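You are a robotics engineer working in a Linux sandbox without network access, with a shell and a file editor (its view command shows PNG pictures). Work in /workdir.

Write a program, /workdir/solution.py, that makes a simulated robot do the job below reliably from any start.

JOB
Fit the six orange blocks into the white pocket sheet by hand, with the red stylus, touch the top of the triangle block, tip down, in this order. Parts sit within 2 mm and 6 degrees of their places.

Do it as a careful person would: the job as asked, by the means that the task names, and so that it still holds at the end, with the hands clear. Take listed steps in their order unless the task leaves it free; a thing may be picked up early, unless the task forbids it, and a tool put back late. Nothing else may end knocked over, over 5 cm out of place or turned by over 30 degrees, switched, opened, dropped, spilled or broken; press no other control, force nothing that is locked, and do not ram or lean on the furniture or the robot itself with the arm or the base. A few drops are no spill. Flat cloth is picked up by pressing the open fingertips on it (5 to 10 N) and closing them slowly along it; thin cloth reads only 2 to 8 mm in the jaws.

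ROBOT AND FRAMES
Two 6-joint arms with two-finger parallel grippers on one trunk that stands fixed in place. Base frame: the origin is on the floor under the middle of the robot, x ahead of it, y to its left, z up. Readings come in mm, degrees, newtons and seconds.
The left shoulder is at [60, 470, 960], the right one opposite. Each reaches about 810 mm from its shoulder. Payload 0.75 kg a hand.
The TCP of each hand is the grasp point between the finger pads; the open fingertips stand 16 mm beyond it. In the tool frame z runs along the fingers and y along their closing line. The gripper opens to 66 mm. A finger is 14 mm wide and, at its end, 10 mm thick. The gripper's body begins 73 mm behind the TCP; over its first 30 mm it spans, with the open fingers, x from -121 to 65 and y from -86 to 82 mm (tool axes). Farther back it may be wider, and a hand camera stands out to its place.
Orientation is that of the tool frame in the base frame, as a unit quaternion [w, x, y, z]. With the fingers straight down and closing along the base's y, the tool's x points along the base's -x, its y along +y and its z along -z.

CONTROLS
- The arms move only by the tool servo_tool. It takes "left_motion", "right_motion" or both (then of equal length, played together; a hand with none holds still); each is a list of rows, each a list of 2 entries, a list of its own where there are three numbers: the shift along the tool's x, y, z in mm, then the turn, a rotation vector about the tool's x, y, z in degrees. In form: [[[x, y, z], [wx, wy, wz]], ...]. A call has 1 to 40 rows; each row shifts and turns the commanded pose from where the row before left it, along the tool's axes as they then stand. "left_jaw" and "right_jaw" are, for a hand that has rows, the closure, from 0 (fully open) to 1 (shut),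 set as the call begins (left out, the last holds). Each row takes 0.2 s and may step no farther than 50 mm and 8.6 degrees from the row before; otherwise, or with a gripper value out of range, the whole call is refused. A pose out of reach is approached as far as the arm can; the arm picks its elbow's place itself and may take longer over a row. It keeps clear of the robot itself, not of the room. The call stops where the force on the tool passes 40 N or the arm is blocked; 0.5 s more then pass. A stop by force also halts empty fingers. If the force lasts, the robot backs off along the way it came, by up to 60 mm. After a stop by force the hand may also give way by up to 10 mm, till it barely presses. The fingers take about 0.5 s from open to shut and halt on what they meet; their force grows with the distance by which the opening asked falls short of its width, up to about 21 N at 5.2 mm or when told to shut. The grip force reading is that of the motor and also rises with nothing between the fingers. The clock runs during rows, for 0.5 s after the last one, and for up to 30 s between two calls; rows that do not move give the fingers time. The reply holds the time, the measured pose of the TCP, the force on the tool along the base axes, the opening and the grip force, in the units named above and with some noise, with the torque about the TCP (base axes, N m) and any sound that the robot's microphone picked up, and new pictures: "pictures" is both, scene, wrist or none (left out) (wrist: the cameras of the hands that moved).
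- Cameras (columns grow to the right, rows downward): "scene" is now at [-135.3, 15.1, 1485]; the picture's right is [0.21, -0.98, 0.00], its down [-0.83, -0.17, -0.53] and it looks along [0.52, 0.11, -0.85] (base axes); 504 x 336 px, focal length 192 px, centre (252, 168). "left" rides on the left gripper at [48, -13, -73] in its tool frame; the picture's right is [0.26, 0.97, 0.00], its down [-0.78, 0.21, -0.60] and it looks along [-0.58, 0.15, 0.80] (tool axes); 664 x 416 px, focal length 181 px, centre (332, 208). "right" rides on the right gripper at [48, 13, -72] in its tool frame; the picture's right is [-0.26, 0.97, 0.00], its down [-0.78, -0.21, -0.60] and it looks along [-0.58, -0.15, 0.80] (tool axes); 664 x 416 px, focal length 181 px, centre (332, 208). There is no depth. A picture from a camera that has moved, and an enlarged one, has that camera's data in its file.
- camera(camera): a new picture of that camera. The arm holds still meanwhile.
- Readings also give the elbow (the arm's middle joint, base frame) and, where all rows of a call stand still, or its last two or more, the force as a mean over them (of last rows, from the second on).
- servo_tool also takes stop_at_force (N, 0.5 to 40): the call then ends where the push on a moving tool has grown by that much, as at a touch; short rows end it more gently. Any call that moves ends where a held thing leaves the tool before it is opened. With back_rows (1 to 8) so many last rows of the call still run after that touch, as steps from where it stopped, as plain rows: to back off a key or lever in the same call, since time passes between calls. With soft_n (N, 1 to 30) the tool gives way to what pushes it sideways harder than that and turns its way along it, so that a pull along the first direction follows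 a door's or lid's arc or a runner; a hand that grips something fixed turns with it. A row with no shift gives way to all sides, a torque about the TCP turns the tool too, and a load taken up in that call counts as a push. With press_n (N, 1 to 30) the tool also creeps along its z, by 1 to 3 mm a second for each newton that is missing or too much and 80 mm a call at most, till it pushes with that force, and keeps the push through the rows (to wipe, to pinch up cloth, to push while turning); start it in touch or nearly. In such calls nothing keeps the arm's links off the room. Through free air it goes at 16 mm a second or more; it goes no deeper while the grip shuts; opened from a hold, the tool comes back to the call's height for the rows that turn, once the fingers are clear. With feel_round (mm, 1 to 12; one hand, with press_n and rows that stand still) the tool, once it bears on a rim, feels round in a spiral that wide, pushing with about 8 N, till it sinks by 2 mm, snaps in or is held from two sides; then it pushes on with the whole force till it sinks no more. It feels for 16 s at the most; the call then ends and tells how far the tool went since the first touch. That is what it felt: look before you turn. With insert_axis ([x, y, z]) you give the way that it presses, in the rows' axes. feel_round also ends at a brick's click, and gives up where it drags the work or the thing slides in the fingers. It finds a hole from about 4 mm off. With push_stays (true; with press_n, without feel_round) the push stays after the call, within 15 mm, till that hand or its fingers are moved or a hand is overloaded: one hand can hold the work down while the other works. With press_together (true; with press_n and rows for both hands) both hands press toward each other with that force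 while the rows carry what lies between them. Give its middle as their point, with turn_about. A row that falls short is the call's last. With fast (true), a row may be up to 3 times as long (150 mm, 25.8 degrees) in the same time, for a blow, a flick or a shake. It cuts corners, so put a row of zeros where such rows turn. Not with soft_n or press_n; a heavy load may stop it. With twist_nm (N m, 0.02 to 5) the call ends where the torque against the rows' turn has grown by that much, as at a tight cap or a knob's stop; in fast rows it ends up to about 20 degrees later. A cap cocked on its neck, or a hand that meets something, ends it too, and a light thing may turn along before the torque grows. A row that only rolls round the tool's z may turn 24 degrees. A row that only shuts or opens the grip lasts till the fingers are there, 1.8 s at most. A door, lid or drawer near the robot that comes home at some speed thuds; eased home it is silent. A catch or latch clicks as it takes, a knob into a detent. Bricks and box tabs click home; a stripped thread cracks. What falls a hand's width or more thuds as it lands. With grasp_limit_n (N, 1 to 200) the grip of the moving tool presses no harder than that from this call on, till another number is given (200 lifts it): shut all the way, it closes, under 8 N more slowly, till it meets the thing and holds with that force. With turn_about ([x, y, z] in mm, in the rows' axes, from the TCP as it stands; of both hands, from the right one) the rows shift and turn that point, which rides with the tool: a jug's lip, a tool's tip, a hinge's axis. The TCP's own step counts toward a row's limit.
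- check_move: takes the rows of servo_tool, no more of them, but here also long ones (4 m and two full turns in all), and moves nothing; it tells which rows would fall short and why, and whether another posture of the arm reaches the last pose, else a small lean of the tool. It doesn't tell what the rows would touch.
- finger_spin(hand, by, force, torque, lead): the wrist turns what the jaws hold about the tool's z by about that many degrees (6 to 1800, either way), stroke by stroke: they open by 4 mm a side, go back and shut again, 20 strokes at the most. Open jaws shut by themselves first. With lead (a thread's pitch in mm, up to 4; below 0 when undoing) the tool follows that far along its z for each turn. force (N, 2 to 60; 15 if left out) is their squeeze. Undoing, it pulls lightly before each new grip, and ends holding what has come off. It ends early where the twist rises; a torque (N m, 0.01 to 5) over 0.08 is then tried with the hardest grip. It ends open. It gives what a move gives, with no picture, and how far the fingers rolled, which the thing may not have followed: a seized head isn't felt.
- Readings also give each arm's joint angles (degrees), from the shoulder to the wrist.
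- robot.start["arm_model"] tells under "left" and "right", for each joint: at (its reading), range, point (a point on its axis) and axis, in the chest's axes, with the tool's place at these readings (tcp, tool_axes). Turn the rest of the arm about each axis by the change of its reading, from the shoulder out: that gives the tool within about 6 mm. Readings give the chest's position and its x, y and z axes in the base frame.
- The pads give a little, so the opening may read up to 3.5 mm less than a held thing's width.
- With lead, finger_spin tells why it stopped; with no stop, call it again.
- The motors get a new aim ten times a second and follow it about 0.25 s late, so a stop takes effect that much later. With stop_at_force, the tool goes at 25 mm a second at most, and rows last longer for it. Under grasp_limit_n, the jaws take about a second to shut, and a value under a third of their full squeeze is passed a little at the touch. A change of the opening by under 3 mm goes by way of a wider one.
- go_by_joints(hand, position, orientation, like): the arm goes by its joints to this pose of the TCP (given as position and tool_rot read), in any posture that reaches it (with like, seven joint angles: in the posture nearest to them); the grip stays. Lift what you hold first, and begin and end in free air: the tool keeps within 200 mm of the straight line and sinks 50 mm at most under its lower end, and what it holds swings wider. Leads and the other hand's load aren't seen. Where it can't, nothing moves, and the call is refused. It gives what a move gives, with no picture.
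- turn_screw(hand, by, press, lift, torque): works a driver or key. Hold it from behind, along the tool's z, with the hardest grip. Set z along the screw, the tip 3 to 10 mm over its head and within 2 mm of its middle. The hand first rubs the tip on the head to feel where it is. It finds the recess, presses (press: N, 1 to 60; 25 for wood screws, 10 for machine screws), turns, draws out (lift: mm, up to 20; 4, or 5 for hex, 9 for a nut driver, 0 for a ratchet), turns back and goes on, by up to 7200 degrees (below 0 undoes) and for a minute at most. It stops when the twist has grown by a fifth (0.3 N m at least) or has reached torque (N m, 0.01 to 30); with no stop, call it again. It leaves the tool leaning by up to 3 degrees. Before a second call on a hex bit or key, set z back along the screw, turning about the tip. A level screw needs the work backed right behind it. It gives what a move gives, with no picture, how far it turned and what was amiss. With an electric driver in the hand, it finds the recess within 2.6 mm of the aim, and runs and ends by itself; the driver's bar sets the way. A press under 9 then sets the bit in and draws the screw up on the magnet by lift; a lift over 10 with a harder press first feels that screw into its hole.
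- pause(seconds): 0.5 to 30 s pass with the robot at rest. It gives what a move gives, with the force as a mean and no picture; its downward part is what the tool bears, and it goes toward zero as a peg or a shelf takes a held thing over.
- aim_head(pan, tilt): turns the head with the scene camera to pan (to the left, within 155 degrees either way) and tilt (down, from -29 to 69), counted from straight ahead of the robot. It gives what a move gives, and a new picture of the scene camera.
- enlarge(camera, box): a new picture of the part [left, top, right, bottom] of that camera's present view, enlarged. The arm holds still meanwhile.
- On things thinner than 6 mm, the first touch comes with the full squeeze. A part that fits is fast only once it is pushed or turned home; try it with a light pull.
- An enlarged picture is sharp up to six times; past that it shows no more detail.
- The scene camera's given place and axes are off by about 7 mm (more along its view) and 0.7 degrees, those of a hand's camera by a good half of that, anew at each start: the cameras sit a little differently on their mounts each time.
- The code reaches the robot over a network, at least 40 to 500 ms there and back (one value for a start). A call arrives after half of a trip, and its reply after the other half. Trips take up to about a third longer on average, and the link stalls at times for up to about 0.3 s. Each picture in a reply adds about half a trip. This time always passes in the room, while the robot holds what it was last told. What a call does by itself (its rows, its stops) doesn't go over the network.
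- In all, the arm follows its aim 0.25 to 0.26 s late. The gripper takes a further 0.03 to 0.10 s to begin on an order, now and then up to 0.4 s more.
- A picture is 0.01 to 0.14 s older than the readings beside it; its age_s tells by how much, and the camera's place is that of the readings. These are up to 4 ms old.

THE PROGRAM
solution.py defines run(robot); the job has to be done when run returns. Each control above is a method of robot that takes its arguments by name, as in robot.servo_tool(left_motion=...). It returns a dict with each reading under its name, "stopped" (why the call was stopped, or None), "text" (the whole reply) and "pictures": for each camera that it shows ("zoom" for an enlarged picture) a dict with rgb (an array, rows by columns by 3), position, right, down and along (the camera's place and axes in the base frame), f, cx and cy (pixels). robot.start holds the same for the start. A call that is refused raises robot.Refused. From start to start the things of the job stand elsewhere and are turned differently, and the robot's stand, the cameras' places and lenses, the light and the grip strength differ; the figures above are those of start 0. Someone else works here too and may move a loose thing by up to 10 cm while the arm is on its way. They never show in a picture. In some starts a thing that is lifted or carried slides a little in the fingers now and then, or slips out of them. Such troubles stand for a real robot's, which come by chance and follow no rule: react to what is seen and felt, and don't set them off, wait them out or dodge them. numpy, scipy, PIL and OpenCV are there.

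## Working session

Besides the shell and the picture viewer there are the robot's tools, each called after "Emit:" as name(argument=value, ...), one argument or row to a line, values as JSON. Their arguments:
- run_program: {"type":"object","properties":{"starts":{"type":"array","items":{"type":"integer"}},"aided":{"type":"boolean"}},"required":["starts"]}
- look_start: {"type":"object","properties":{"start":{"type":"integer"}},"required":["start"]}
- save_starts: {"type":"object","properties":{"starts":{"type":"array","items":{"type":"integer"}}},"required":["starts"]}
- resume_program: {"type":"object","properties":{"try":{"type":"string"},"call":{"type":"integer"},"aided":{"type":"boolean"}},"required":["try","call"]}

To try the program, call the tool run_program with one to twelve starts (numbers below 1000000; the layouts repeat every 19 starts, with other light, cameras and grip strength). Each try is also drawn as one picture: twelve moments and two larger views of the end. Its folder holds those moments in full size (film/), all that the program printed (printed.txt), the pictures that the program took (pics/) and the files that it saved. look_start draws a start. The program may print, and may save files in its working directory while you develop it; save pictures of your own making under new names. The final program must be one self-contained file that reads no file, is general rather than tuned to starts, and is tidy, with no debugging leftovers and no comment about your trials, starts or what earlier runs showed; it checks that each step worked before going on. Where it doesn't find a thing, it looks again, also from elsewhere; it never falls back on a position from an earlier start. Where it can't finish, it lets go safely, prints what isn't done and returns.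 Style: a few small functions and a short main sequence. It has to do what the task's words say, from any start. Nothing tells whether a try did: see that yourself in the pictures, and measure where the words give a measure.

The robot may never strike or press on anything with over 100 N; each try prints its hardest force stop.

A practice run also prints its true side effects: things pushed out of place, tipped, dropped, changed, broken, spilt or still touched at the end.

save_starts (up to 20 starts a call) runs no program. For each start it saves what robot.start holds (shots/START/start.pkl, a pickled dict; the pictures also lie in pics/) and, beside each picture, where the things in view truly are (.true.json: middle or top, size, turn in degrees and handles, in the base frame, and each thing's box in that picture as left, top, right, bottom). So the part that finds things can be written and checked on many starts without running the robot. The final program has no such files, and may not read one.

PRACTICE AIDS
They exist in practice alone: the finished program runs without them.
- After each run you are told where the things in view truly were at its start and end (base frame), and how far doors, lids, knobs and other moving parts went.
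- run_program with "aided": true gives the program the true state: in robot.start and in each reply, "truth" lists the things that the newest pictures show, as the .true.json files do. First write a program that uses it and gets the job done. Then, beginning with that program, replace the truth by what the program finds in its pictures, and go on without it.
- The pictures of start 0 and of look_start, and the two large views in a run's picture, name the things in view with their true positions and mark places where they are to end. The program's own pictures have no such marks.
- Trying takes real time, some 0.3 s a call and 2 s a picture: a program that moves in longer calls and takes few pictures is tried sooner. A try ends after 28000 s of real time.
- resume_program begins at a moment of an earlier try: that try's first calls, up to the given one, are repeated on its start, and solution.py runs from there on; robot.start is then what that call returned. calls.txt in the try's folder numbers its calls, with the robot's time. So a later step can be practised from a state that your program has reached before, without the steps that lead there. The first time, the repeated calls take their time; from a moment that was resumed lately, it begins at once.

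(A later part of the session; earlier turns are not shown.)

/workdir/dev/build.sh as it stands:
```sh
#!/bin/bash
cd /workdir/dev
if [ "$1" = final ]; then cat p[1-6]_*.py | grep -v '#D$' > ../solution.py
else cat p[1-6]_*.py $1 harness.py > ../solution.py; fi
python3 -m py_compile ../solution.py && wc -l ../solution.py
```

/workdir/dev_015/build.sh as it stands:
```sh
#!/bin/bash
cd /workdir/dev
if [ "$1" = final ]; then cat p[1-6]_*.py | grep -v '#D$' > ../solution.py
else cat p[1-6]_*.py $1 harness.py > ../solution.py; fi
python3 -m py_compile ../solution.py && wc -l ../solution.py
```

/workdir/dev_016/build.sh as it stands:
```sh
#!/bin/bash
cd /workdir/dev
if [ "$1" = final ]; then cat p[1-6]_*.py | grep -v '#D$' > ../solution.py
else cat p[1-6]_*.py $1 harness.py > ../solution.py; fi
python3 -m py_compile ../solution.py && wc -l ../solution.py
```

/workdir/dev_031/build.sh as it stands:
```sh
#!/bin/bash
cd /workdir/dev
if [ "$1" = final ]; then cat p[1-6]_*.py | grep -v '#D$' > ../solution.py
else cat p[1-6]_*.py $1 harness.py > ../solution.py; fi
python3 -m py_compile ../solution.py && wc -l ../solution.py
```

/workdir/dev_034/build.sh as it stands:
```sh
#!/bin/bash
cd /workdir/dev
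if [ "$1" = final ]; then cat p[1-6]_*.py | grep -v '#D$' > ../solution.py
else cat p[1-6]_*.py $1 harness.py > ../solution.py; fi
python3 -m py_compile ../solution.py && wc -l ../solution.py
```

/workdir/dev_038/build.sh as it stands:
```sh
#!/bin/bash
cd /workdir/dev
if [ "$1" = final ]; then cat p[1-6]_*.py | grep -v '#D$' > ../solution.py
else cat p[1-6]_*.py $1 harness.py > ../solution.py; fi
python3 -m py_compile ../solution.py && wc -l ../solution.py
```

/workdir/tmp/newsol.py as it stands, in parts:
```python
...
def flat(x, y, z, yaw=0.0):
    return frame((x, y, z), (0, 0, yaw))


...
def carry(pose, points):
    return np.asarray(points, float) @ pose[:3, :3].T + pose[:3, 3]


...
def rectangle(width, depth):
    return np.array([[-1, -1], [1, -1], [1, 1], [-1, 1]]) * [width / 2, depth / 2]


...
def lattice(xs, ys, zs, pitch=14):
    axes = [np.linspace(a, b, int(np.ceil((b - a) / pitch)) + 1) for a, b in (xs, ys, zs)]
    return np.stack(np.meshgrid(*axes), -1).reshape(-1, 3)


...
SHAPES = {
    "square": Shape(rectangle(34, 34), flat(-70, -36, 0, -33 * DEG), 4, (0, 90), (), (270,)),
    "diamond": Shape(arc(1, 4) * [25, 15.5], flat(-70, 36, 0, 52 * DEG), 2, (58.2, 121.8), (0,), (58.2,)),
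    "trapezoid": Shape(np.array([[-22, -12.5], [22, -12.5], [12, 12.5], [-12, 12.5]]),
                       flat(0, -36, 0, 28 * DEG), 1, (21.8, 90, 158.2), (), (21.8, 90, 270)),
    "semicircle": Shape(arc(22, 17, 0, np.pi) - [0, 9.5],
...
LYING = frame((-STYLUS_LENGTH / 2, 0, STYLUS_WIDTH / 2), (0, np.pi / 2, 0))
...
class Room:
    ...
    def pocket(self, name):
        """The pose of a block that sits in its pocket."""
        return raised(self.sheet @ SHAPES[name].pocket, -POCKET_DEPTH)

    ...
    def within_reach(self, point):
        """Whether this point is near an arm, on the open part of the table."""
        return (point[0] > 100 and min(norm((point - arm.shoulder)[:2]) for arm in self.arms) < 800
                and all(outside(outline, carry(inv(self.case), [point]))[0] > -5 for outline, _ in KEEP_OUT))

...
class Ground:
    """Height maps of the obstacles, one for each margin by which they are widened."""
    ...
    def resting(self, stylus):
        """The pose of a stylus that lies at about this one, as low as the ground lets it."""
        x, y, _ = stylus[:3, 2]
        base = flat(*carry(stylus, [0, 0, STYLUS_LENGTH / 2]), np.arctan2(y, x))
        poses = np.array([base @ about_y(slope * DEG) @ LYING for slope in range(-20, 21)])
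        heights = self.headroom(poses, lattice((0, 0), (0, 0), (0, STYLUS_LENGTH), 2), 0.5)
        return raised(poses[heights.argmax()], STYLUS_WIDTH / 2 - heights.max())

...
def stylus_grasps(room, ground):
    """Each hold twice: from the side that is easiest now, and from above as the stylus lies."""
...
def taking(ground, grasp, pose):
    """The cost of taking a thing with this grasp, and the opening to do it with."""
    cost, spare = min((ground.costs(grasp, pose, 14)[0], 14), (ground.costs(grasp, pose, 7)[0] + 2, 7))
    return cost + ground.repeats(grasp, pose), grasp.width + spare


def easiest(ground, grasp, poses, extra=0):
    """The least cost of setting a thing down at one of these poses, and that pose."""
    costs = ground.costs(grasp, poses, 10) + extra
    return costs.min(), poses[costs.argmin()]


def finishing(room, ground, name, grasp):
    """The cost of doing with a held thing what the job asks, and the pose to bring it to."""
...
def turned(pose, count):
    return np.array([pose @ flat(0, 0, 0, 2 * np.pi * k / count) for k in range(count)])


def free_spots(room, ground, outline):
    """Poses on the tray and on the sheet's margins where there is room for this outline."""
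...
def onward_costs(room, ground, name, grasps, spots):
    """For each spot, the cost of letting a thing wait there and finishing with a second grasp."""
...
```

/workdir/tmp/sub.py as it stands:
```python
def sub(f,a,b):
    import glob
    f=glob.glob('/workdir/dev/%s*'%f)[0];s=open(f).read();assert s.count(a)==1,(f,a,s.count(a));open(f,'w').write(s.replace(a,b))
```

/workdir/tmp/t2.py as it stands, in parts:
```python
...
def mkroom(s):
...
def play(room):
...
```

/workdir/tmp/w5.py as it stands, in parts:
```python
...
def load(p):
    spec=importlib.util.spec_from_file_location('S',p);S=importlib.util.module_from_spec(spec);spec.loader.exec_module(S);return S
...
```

```bash
cd /workdir/tmp; timeout 560 python3 t2.py $(seq 0 18); grep FALSE w5a.txt w5b.txt; cat k8.py
```

```text
0 sx 455 min 382 sem:l0(1) pen:l8(1) dia:l8(1) tri:l24(5) tra:r0>(5) tra:l0(1) squ:r8>(8) squ:l0(0) sty:l32(1) 10s
1 sx 455 min 322 dia:l0(0) sem:l0(1) pen:l16(2) tri:r0>(5) tri:l8(1) tra:r8>(6) tra:l0(1) squ:r8>(6) squ:l0(0) sty:l48(2) 16s
2 sx 455 min 324 pen:r8(1) tra:r24(5) sem:r24(5) tri:r8>(6) tri:l0(0) dia:r8>(6) dia:l0(0) squ:r8>(6) squ:l0(1) sty:r40(1) 24s
3 sx 405 min 274 pen:r16(2) dia:l16(5) sem:r24(5) tri:r0>(5) tri:l8(1) squ:r0>(5) squ:l8(1) tra:r8>(6) tra:l8(1) sty:l36(1) 28s
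4 sx 355 min 228 pen:r0(0) tra:r8(2) tri:r24(5) dia:l24(6) squ:r0>(5) squ:l0(0) sem:r8(14) sty:r32(1) 15s
5 sx 455 min 364 sem:l0(1) pen:l16(2) dia:l16(3) tri:r0>(5) tri:l0(1) squ:r0>(5) squ:l8(1) tra:r16>(8) tra:l8(1) sty:l44(2) 16s
6 sx 455 min 338 sem:l8(1) pen:l16(3) tri:r0>(5) tri:l8(1) squ:r0>(5) squ:l8(1) tra:r0>(5) tra:l8(2) dia:r8>(6) dia:l8(2) sty:r52(4) 34s
7 sx 405 min 273 pen:l0(0) tri:l0(0) sem:l0(1) dia:l8(1) squ:l16(3) tra:r0>(5) tra:l0(0) sty:l32(1) 20s
8 sx 305 min 249 pen:l0(0) squ:l0(0) sem:l0(0) dia:l0(1) tra:r0>(5) tra:l0(0) tri:r0>(5) tri:l0(0) sty:l28(1) 26s
9 sx 455 min 340 pen:l16(3) sem:l8(3) tri:r0>(5) tri:l8(1) squ:r0>(6) squ:l8(1) dia:r8>(8) dia:l8(1) tra:r40>(9) tra:l0(0) sty:l44(1) 32s
10 sx 355 min 253 pen:l0(0) sem:l0(0) dia:l16(2) squ:l16(3) tri:r0>(5) tri:l0(0) tra:r0>(5) tra:l0(0) sty:l36(1) 21s
11 sx 455 min 329 sem:l0(1) pen:l16(3) dia:l24(5) tri:r0>(5) tri:l8(1) tra:r0>(5) tra:l8(1) squ:r0>(6) squ:l8(1) sty:l44(2) 19s
12 sx 455 min 325 dia:l0(1) pen:l8(1) sem:l0(1) tri:l24(5) squ:l24(5) tra:r8>(6) tra:l0(0) sty:l32(1) 12s
13 sx 355 min 240 pen:r8(1) dia:l8(1) squ:l16(3) tra:r24(5) tri:r8>(5) tri:l0(0) sem:l0(13) sty:r36(1) 20s
14 sx 455 min 332 pen:r0(0) tri:r24(5) tra:r8>(5) tra:l0(0) squ:r8>(5) squ:l0(0) sem:r16(7) dia:r16>(11) dia:l0(0) sty:r28(1) 25s
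15 sx 455 min 320 sem:l0(1) dia:l8(1) pen:l8(1) tri:r0>(5) tri:l0(1) squ:r8>(6) squ:l0(0) tra:r8>(6) tra:l0(1) sty:l40(1) 22s
16 sx 355 min 222 pen:l0(0) dia:l0(0) sem:l16(3) squ:l16(5) tra:r0>(5) tra:l0(0) tri:r8>(5) tri:l0(0) sty:l36(1) 20s
17 sx 505 min 380 pen:l24(6) tri:r0>(7) tri:l16(2) squ:r8>(8) squ:l16(5) dia:r0>(7) dia:l16(2) tra:r24>(12) tra:l24(5) sem:l24(17) sty:l60(10) 51s
18 sx 505 min 439 pen:r16(3) dia:r16>(7) dia:l0(0) tra:r16>(8) tra:l0(1) squ:r16>(8) squ:l0(0) sem:r32(9) tri:r16>(9) tri:l8(2) sty:r48(3) 32s
from t2 import *
room=mkroom(14);room.loose={};room.seated=set(SHAPES)
print(room.sheet[:3,3],room.tray[:3,3],room.stand[:3,3])
g=Ground(room,'stylus')
room.stylus=g.resting(flat(518,-3,762,np.arctan2(-.49,.87))@LYING);print(room.stylus[:3,3])
grasps=stylus_grasps(room,g);spots=free_spots(room,g,'stylus');print(len(spots))
on=onward_costs(room,g,'stylus',grasps,spots);print(np.isfinite(on).sum())
for gr in grasps:
    c,o=taking(g,gr,room.stylus)
    if c<np.inf:print(gr.arm.side,'tilt %.0f'%(np.arccos(-gr.pose[2,2])/DEG),gr.pose[:3,3].round(),'%.1f'%c,'fin %.1f'%finishing(room,g,'stylus',gr)[0],'spot %.1f %.1f'%(easiest(g,gr,spots)[0],easiest(g,gr,spots,on)[0]))
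```

```bash
cd /workdir; for d in runs/0{17,18,19,20,21,22,23,24,25,26,27,28,29,31,34,37,38}_*; do [ -f $d/log.txt ] && awk -v d=$(basename $d) '/PLAN/{p=$3; n++} /TROUBLE/{ if ($0 ~ /left the tool|not in the fingers/) printf "%s:%s#%d  ", d, p, n}' $d/log.txt; done; echo; ls -d runs/0{17,18,19,20,21,22,23,24,25,26,27,28,29,31,34,37,38}_* | wc -l; grep -h "held stylus" runs/0{28,29,31,34}_*/log.txt | awk '{print $0}' | sort -t'[' -k3 | awk '{ if (($0 ~ /\[/)) print }' | python3 -c "
import sys,re
for l in sys.stdin:
    v=[float(x) for x in re.findall(r'-?\d+\.?\d*',l.split('[')[2])]
    if max(map(abs,v[:3]))>3.5: print(l.strip())
" | head -30
```

```text
017_start17:diamond#4  017_start18:triangle#10  022_start16:trapezoid#9  027_start8:semicircle#12  029_start32:semicircle#11  029_start33:triangle#5  031_start39:triangle#5  031_start40:triangle#7  034_start47:diamond#9  034_start48:triangle#5  034_start51:trapezoid#5  034_start55:diamond#5  038_start47:trapezoid#9  038_start52:stylus#11  
67
[282]   held stylus 0.99 gap 11.5 [  0.49   1.95 -13.88   0.32   0.02  -0.38]
```

```bash
cd /workdir/tmp; cat > k9.py <<'E'
from t2 import *
import itertools
rng=np.random.default_rng(int(sys.argv[1]))
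bad=0;N=int(sys.argv[2])
for it in range(N):
    s=int(rng.integers(19));room=mkroom(s);room.loose={};room.seated=set(SHAPES)
    a=room.stand[:2,3];b=room.pocket('triangle')[:2,3]
    p=a+(b-a)*rng.uniform(0,1.1)+rng.normal(0,35,2)
    g=Ground(room,'stylus',tallest=35)
    room.stylus=g.resting(flat(*p,762,rng.uniform(0,7))@LYING)
    room.touched=bool(rng.integers(2))
    pts=carry(room.stylus,lattice((0,0),(0,0),(0,100),5))
    if norm(pts[:,:2]-a,axis=1).min()<31 or not all(room.within_reach(q) for q in pts) or pts[:,2].mean()>775: continue
    t0=time.time();out=play(room)
    print(s,p.round(),'sheet',room.sheet[:2,3].round(),'stand',a.round(),'z %.0f'%pts[:,2].mean(),' '.join(out),'%.0fs'%(time.time()-t0),flush=True)
E
(timeout 500 python3 k9.py 1 60 > k9a.txt &) ; timeout 500 python3 k9.py 2 60 > k9b.txt; sleep 5; cat k9a.txt k9b.txt | cut -c1-150 | grep STUCK; cat k9a.txt k9b.txt | wc -l; cat k9a.txt k9b.txt | grep -c '>'
```

```text
14 [508. -85.] sheet [455.  45.] stand [ 563. -204.] z 756 STUCK  12s
18 [592. -23.] sheet [505.  95.] stand [ 622. -125.] z 765 STUCK  11s
18 [581. 114.] sheet [505.  95.] stand [ 622. -125.] z 768 STUCK  10s
12 [568.  52.] sheet [455. 195.] stand [562.  12.] z 756 STUCK  11s
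1 [527.  63.] sheet [455. 195.] stand [581. -42.] z 764 STUCK  13s
1 [537.  84.] sheet [455. 195.] stand [581. -42.] z 768 STUCK  11s
15 [544.  24.] sheet [455. 195.] stand [569. -27.] z 762 STUCK  12s
5 [564.  37.] sheet [455. 145.] stand [575. -42.] z 767 STUCK  13s
18 [608. -59.] sheet [505.  95.] stand [ 622. -125.] z 756 STUCK  10s
59
20
```

```bash
cd /workdir/tmp; cat > k10.py <<'E'
from t2 import *
import re,os
cases=[]
for seed in (1,2):
    rng=np.random.default_rng(seed)
    want=[l.split('sheet')[0].strip() for l in open('k9%s.txt'%'ab'[seed-1]) if 'STUCK' in l]
    for it in range(60):
        s=int(rng.integers(19));room=mkroom(s);room.loose={};room.seated=set(SHAPES)
        a=room.stand[:2,3];b=room.pocket('triangle')[:2,3]
        p=a+(b-a)*rng.uniform(0,1.1)+rng.normal(0,35,2);yaw=rng.uniform(0,7);t=bool(rng.integers(2))
        if ('%d %s'%(s,p.round())) in want:cases.append((s,p,yaw))
pickle.dump(cases,open('k10.pkl','wb'))
E
python3 k10.py; cat > k11.py <<'E'
from t2 import *
for s,p,yaw in pickle.load(open('k10.pkl','rb')):
    room=mkroom(s);room.loose={};room.seated=set(SHAPES)
    room.stylus=Ground(room,'stylus',tallest=35).resting(flat(*p,762,yaw)@LYING)
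    g=Ground(room,'stylus');grasps=stylus_grasps(room,g)
    ok=[gr for gr in grasps if taking(g,gr,room.stylus)[0]<np.inf]
    spots=free_spots(room,g,rectangle(100,40))@LYING
    print(s,p.round(),'dir',room.stylus[:3,2].round(2),'case dist %.0f'%(room.sheet[0,3]+157-p[0]),{sd:(sum(gr.arm.side==sd for gr in ok),sum(gr.arm.side==sd and easiest(g,gr,spots)[0]<np.inf for gr in ok)) for sd in('left','right')},len(spots),play(room) if len(sys.argv)>1 else '',flush=True)
E
python3 k11.py
```

```text
14 [508. -85.] dir [-1.   -0.05  0.  ] case dist 104 {'left': (0, 0), 'right': (0, 0)} 46 
18 [592. -23.] dir [ 0.91 -0.38 -0.17] case dist 70 {'left': (0, 0), 'right': (21, np.int64(0))} 46 
18 [581. 114.] dir [-0.2  -0.98  0.  ] case dist 81 {'left': (3, np.int64(0)), 'right': (0, 0)} 46 
12 [568.  52.] dir [0.96 0.27 0.  ] case dist 44 {'left': (0, 0), 'right': (0, 0)} 46 
1 [527.  63.] dir [ 0.74 -0.66 -0.14] case dist 85 {'left': (57, np.int64(46)), 'right': (13, np.int64(0))} 46 
1 [537.  84.] dir [ 0.85 -0.48 -0.22] case dist 75 {'left': (51, np.int64(28)), 'right': (2, np.int64(0))} 46 
15 [544.  24.] dir [ 0.99 -0.11 -0.12] case dist 68 {'left': (42, np.int64(22)), 'right': (6, np.int64(0))} 46 
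5 [564.  37.] dir [ 0.94  0.28 -0.21] case dist 48 {'left': (14, np.int64(0)), 'right': (7, np.int64(0))} 46 
18 [608. -59.] dir [0.29 0.96 0.  ] case dist 54 {'left': (0, 0), 'right': (0, 0)} 46 
```

```bash
cd /workdir/tmp; cp -r ../dev ../dev_039; python3 - <<'E'
from sub import sub
sub('p5','''    """For each spot, the cost of letting a thing wait there and finishing with a second grasp."""
    finals = np.array([finishing(room, ground, name, grasp)[0] for grasp in grasps])
    costs = np.min([final + ground.costs(grasp, spots, 14)
                    for final, grasp in zip(finals, grasps) if final <= finals.min() + 4], axis=0)
''','''    """For each spot, the cost of letting a thing wait there and finishing with a second grasp.
    Where no such grasp will do, it may still be handed on once more."""
    finals = np.array([finishing(room, ground, name, grasp)[0] for grasp in grasps])
    costs = np.min([final + ground.costs(grasp, spots, 14).clip(0, 30)
                    for final, grasp in zip(finals, grasps) if final <= finals.min() + 4], axis=0)
''')
E
../dev/build.sh; timeout 550 python3 k11.py 1
```

```text
1539 ../solution.py
14 [508. -85.] dir [-1.   -0.05  0.  ] case dist 104 {'left': (0, 0), 'right': (0, 0)} 46 ['STUCK ']
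18 [592. -23.] dir [ 0.91 -0.38 -0.17] case dist 70 {'left': (0, 0), 'right': (21, np.int64(0))} 46 ['STUCK ']
18 [581. 114.] dir [-0.2  -0.98  0.  ] case dist 81 {'left': (3, np.int64(0)), 'right': (0, 0)} 46 ['STUCK ']
12 [568.  52.] dir [0.96 0.27 0.  ] case dist 44 {'left': (0, 0), 'right': (0, 0)} 46 ['STUCK ']
1 [527.  63.] dir [ 0.74 -0.66 -0.14] case dist 85 {'left': (57, np.int64(46)), 'right': (13, np.int64(0))} 46 ['sty:l102>(42)', 'sty:r62>(12)', 'sty:l70(2)']
1 [537.  84.] dir [ 0.85 -0.48 -0.22] case dist 75 {'left': (51, np.int64(28)), 'right': (2, np.int64(0))} 46 ['sty:l110>(43)', 'sty:r62>(12)', 'sty:l70(2)']
15 [544.  24.] dir [ 0.99 -0.11 -0.12] case dist 68 {'left': (42, np.int64(22)), 'right': (6, np.int64(0))} 46 ['sty:l118>(46)', 'sty:r70>(12)', 'sty:l70(2)']
5 [564.  37.] dir [ 0.94  0.28 -0.21] case dist 48 {'left': (14, np.int64(0)), 'right': (7, np.int64(0))} 46 ['STUCK ']
18 [608. -59.] dir [0.29 0.96 0.  ] case dist 54 {'left': (0, 0), 'right': (0, 0)} 46 ['STUCK ']
```

```bash
cd /workdir/tmp; python3 - <<'E'
from sub import sub
sub('p5','''        onward = onward_costs(room, ground, name, grasps, spots)
''','''        onward = onward_costs(room, ground, name, grasps, spots)
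        if name == "stylus":
            spots, onward = np.vstack([turned(spot, 20) for spot in spots]), np.repeat(onward, 20)
''')
E
../dev/build.sh; time timeout 550 python3 k11.py 1
```

```text
1541 ../solution.py
14 [508. -85.] dir [-1.   -0.05  0.  ] case dist 104 {'left': (0, 0), 'right': (0, 0)} 46 ['STUCK ']
18 [592. -23.] dir [ 0.91 -0.38 -0.17] case dist 70 {'left': (0, 0), 'right': (21, np.int64(0))} 46 ['sty:r110>(15)', 'sty:r70(2)']
18 [581. 114.] dir [-0.2  -0.98  0.  ] case dist 81 {'left': (3, np.int64(0)), 'right': (0, 0)} 46 ['STUCK ']
12 [568.  52.] dir [0.96 0.27 0.  ] case dist 44 {'left': (0, 0), 'right': (0, 0)} 46 ['STUCK ']
1 [527.  63.] dir [ 0.74 -0.66 -0.14] case dist 85 {'left': (57, np.int64(46)), 'right': (13, np.int64(0))} 46 ['sty:r86>(18)', 'sty:l70(2)']
1 [537.  84.] dir [ 0.85 -0.48 -0.22] case dist 75 {'left': (51, np.int64(28)), 'right': (2, np.int64(0))} 46 ['sty:r110>(22)', 'sty:l70(2)']
15 [544.  24.] dir [ 0.99 -0.11 -0.12] case dist 68 {'left': (42, np.int64(22)), 'right': (6, np.int64(0))} 46 ['sty:r126>(21)', 'sty:l70(2)']
5 [564.  37.] dir [ 0.94  0.28 -0.21] case dist 48 {'left': (14, np.int64(0)), 'right': (7, np.int64(0))} 46 ['sty:l110>(16)', 'sty:r70(2)']
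18 [608. -59.] dir [0.29 0.96 0.  ] case dist 54 {'left': (0, 0), 'right': (0, 0)} 46 ['STUCK ']
real	2m12.261s
user	2m11.484s
sys	0m0.333s
```

```bash
cd /workdir; dev/build.sh; pgrep -f 'w5.py|k9.py'; du -sh runs; df -h /workdir | tail -1
```

```text
1541 ../solution.py
3.5G	runs
/dev/vda        252G  6.1G   76G   8% /
```

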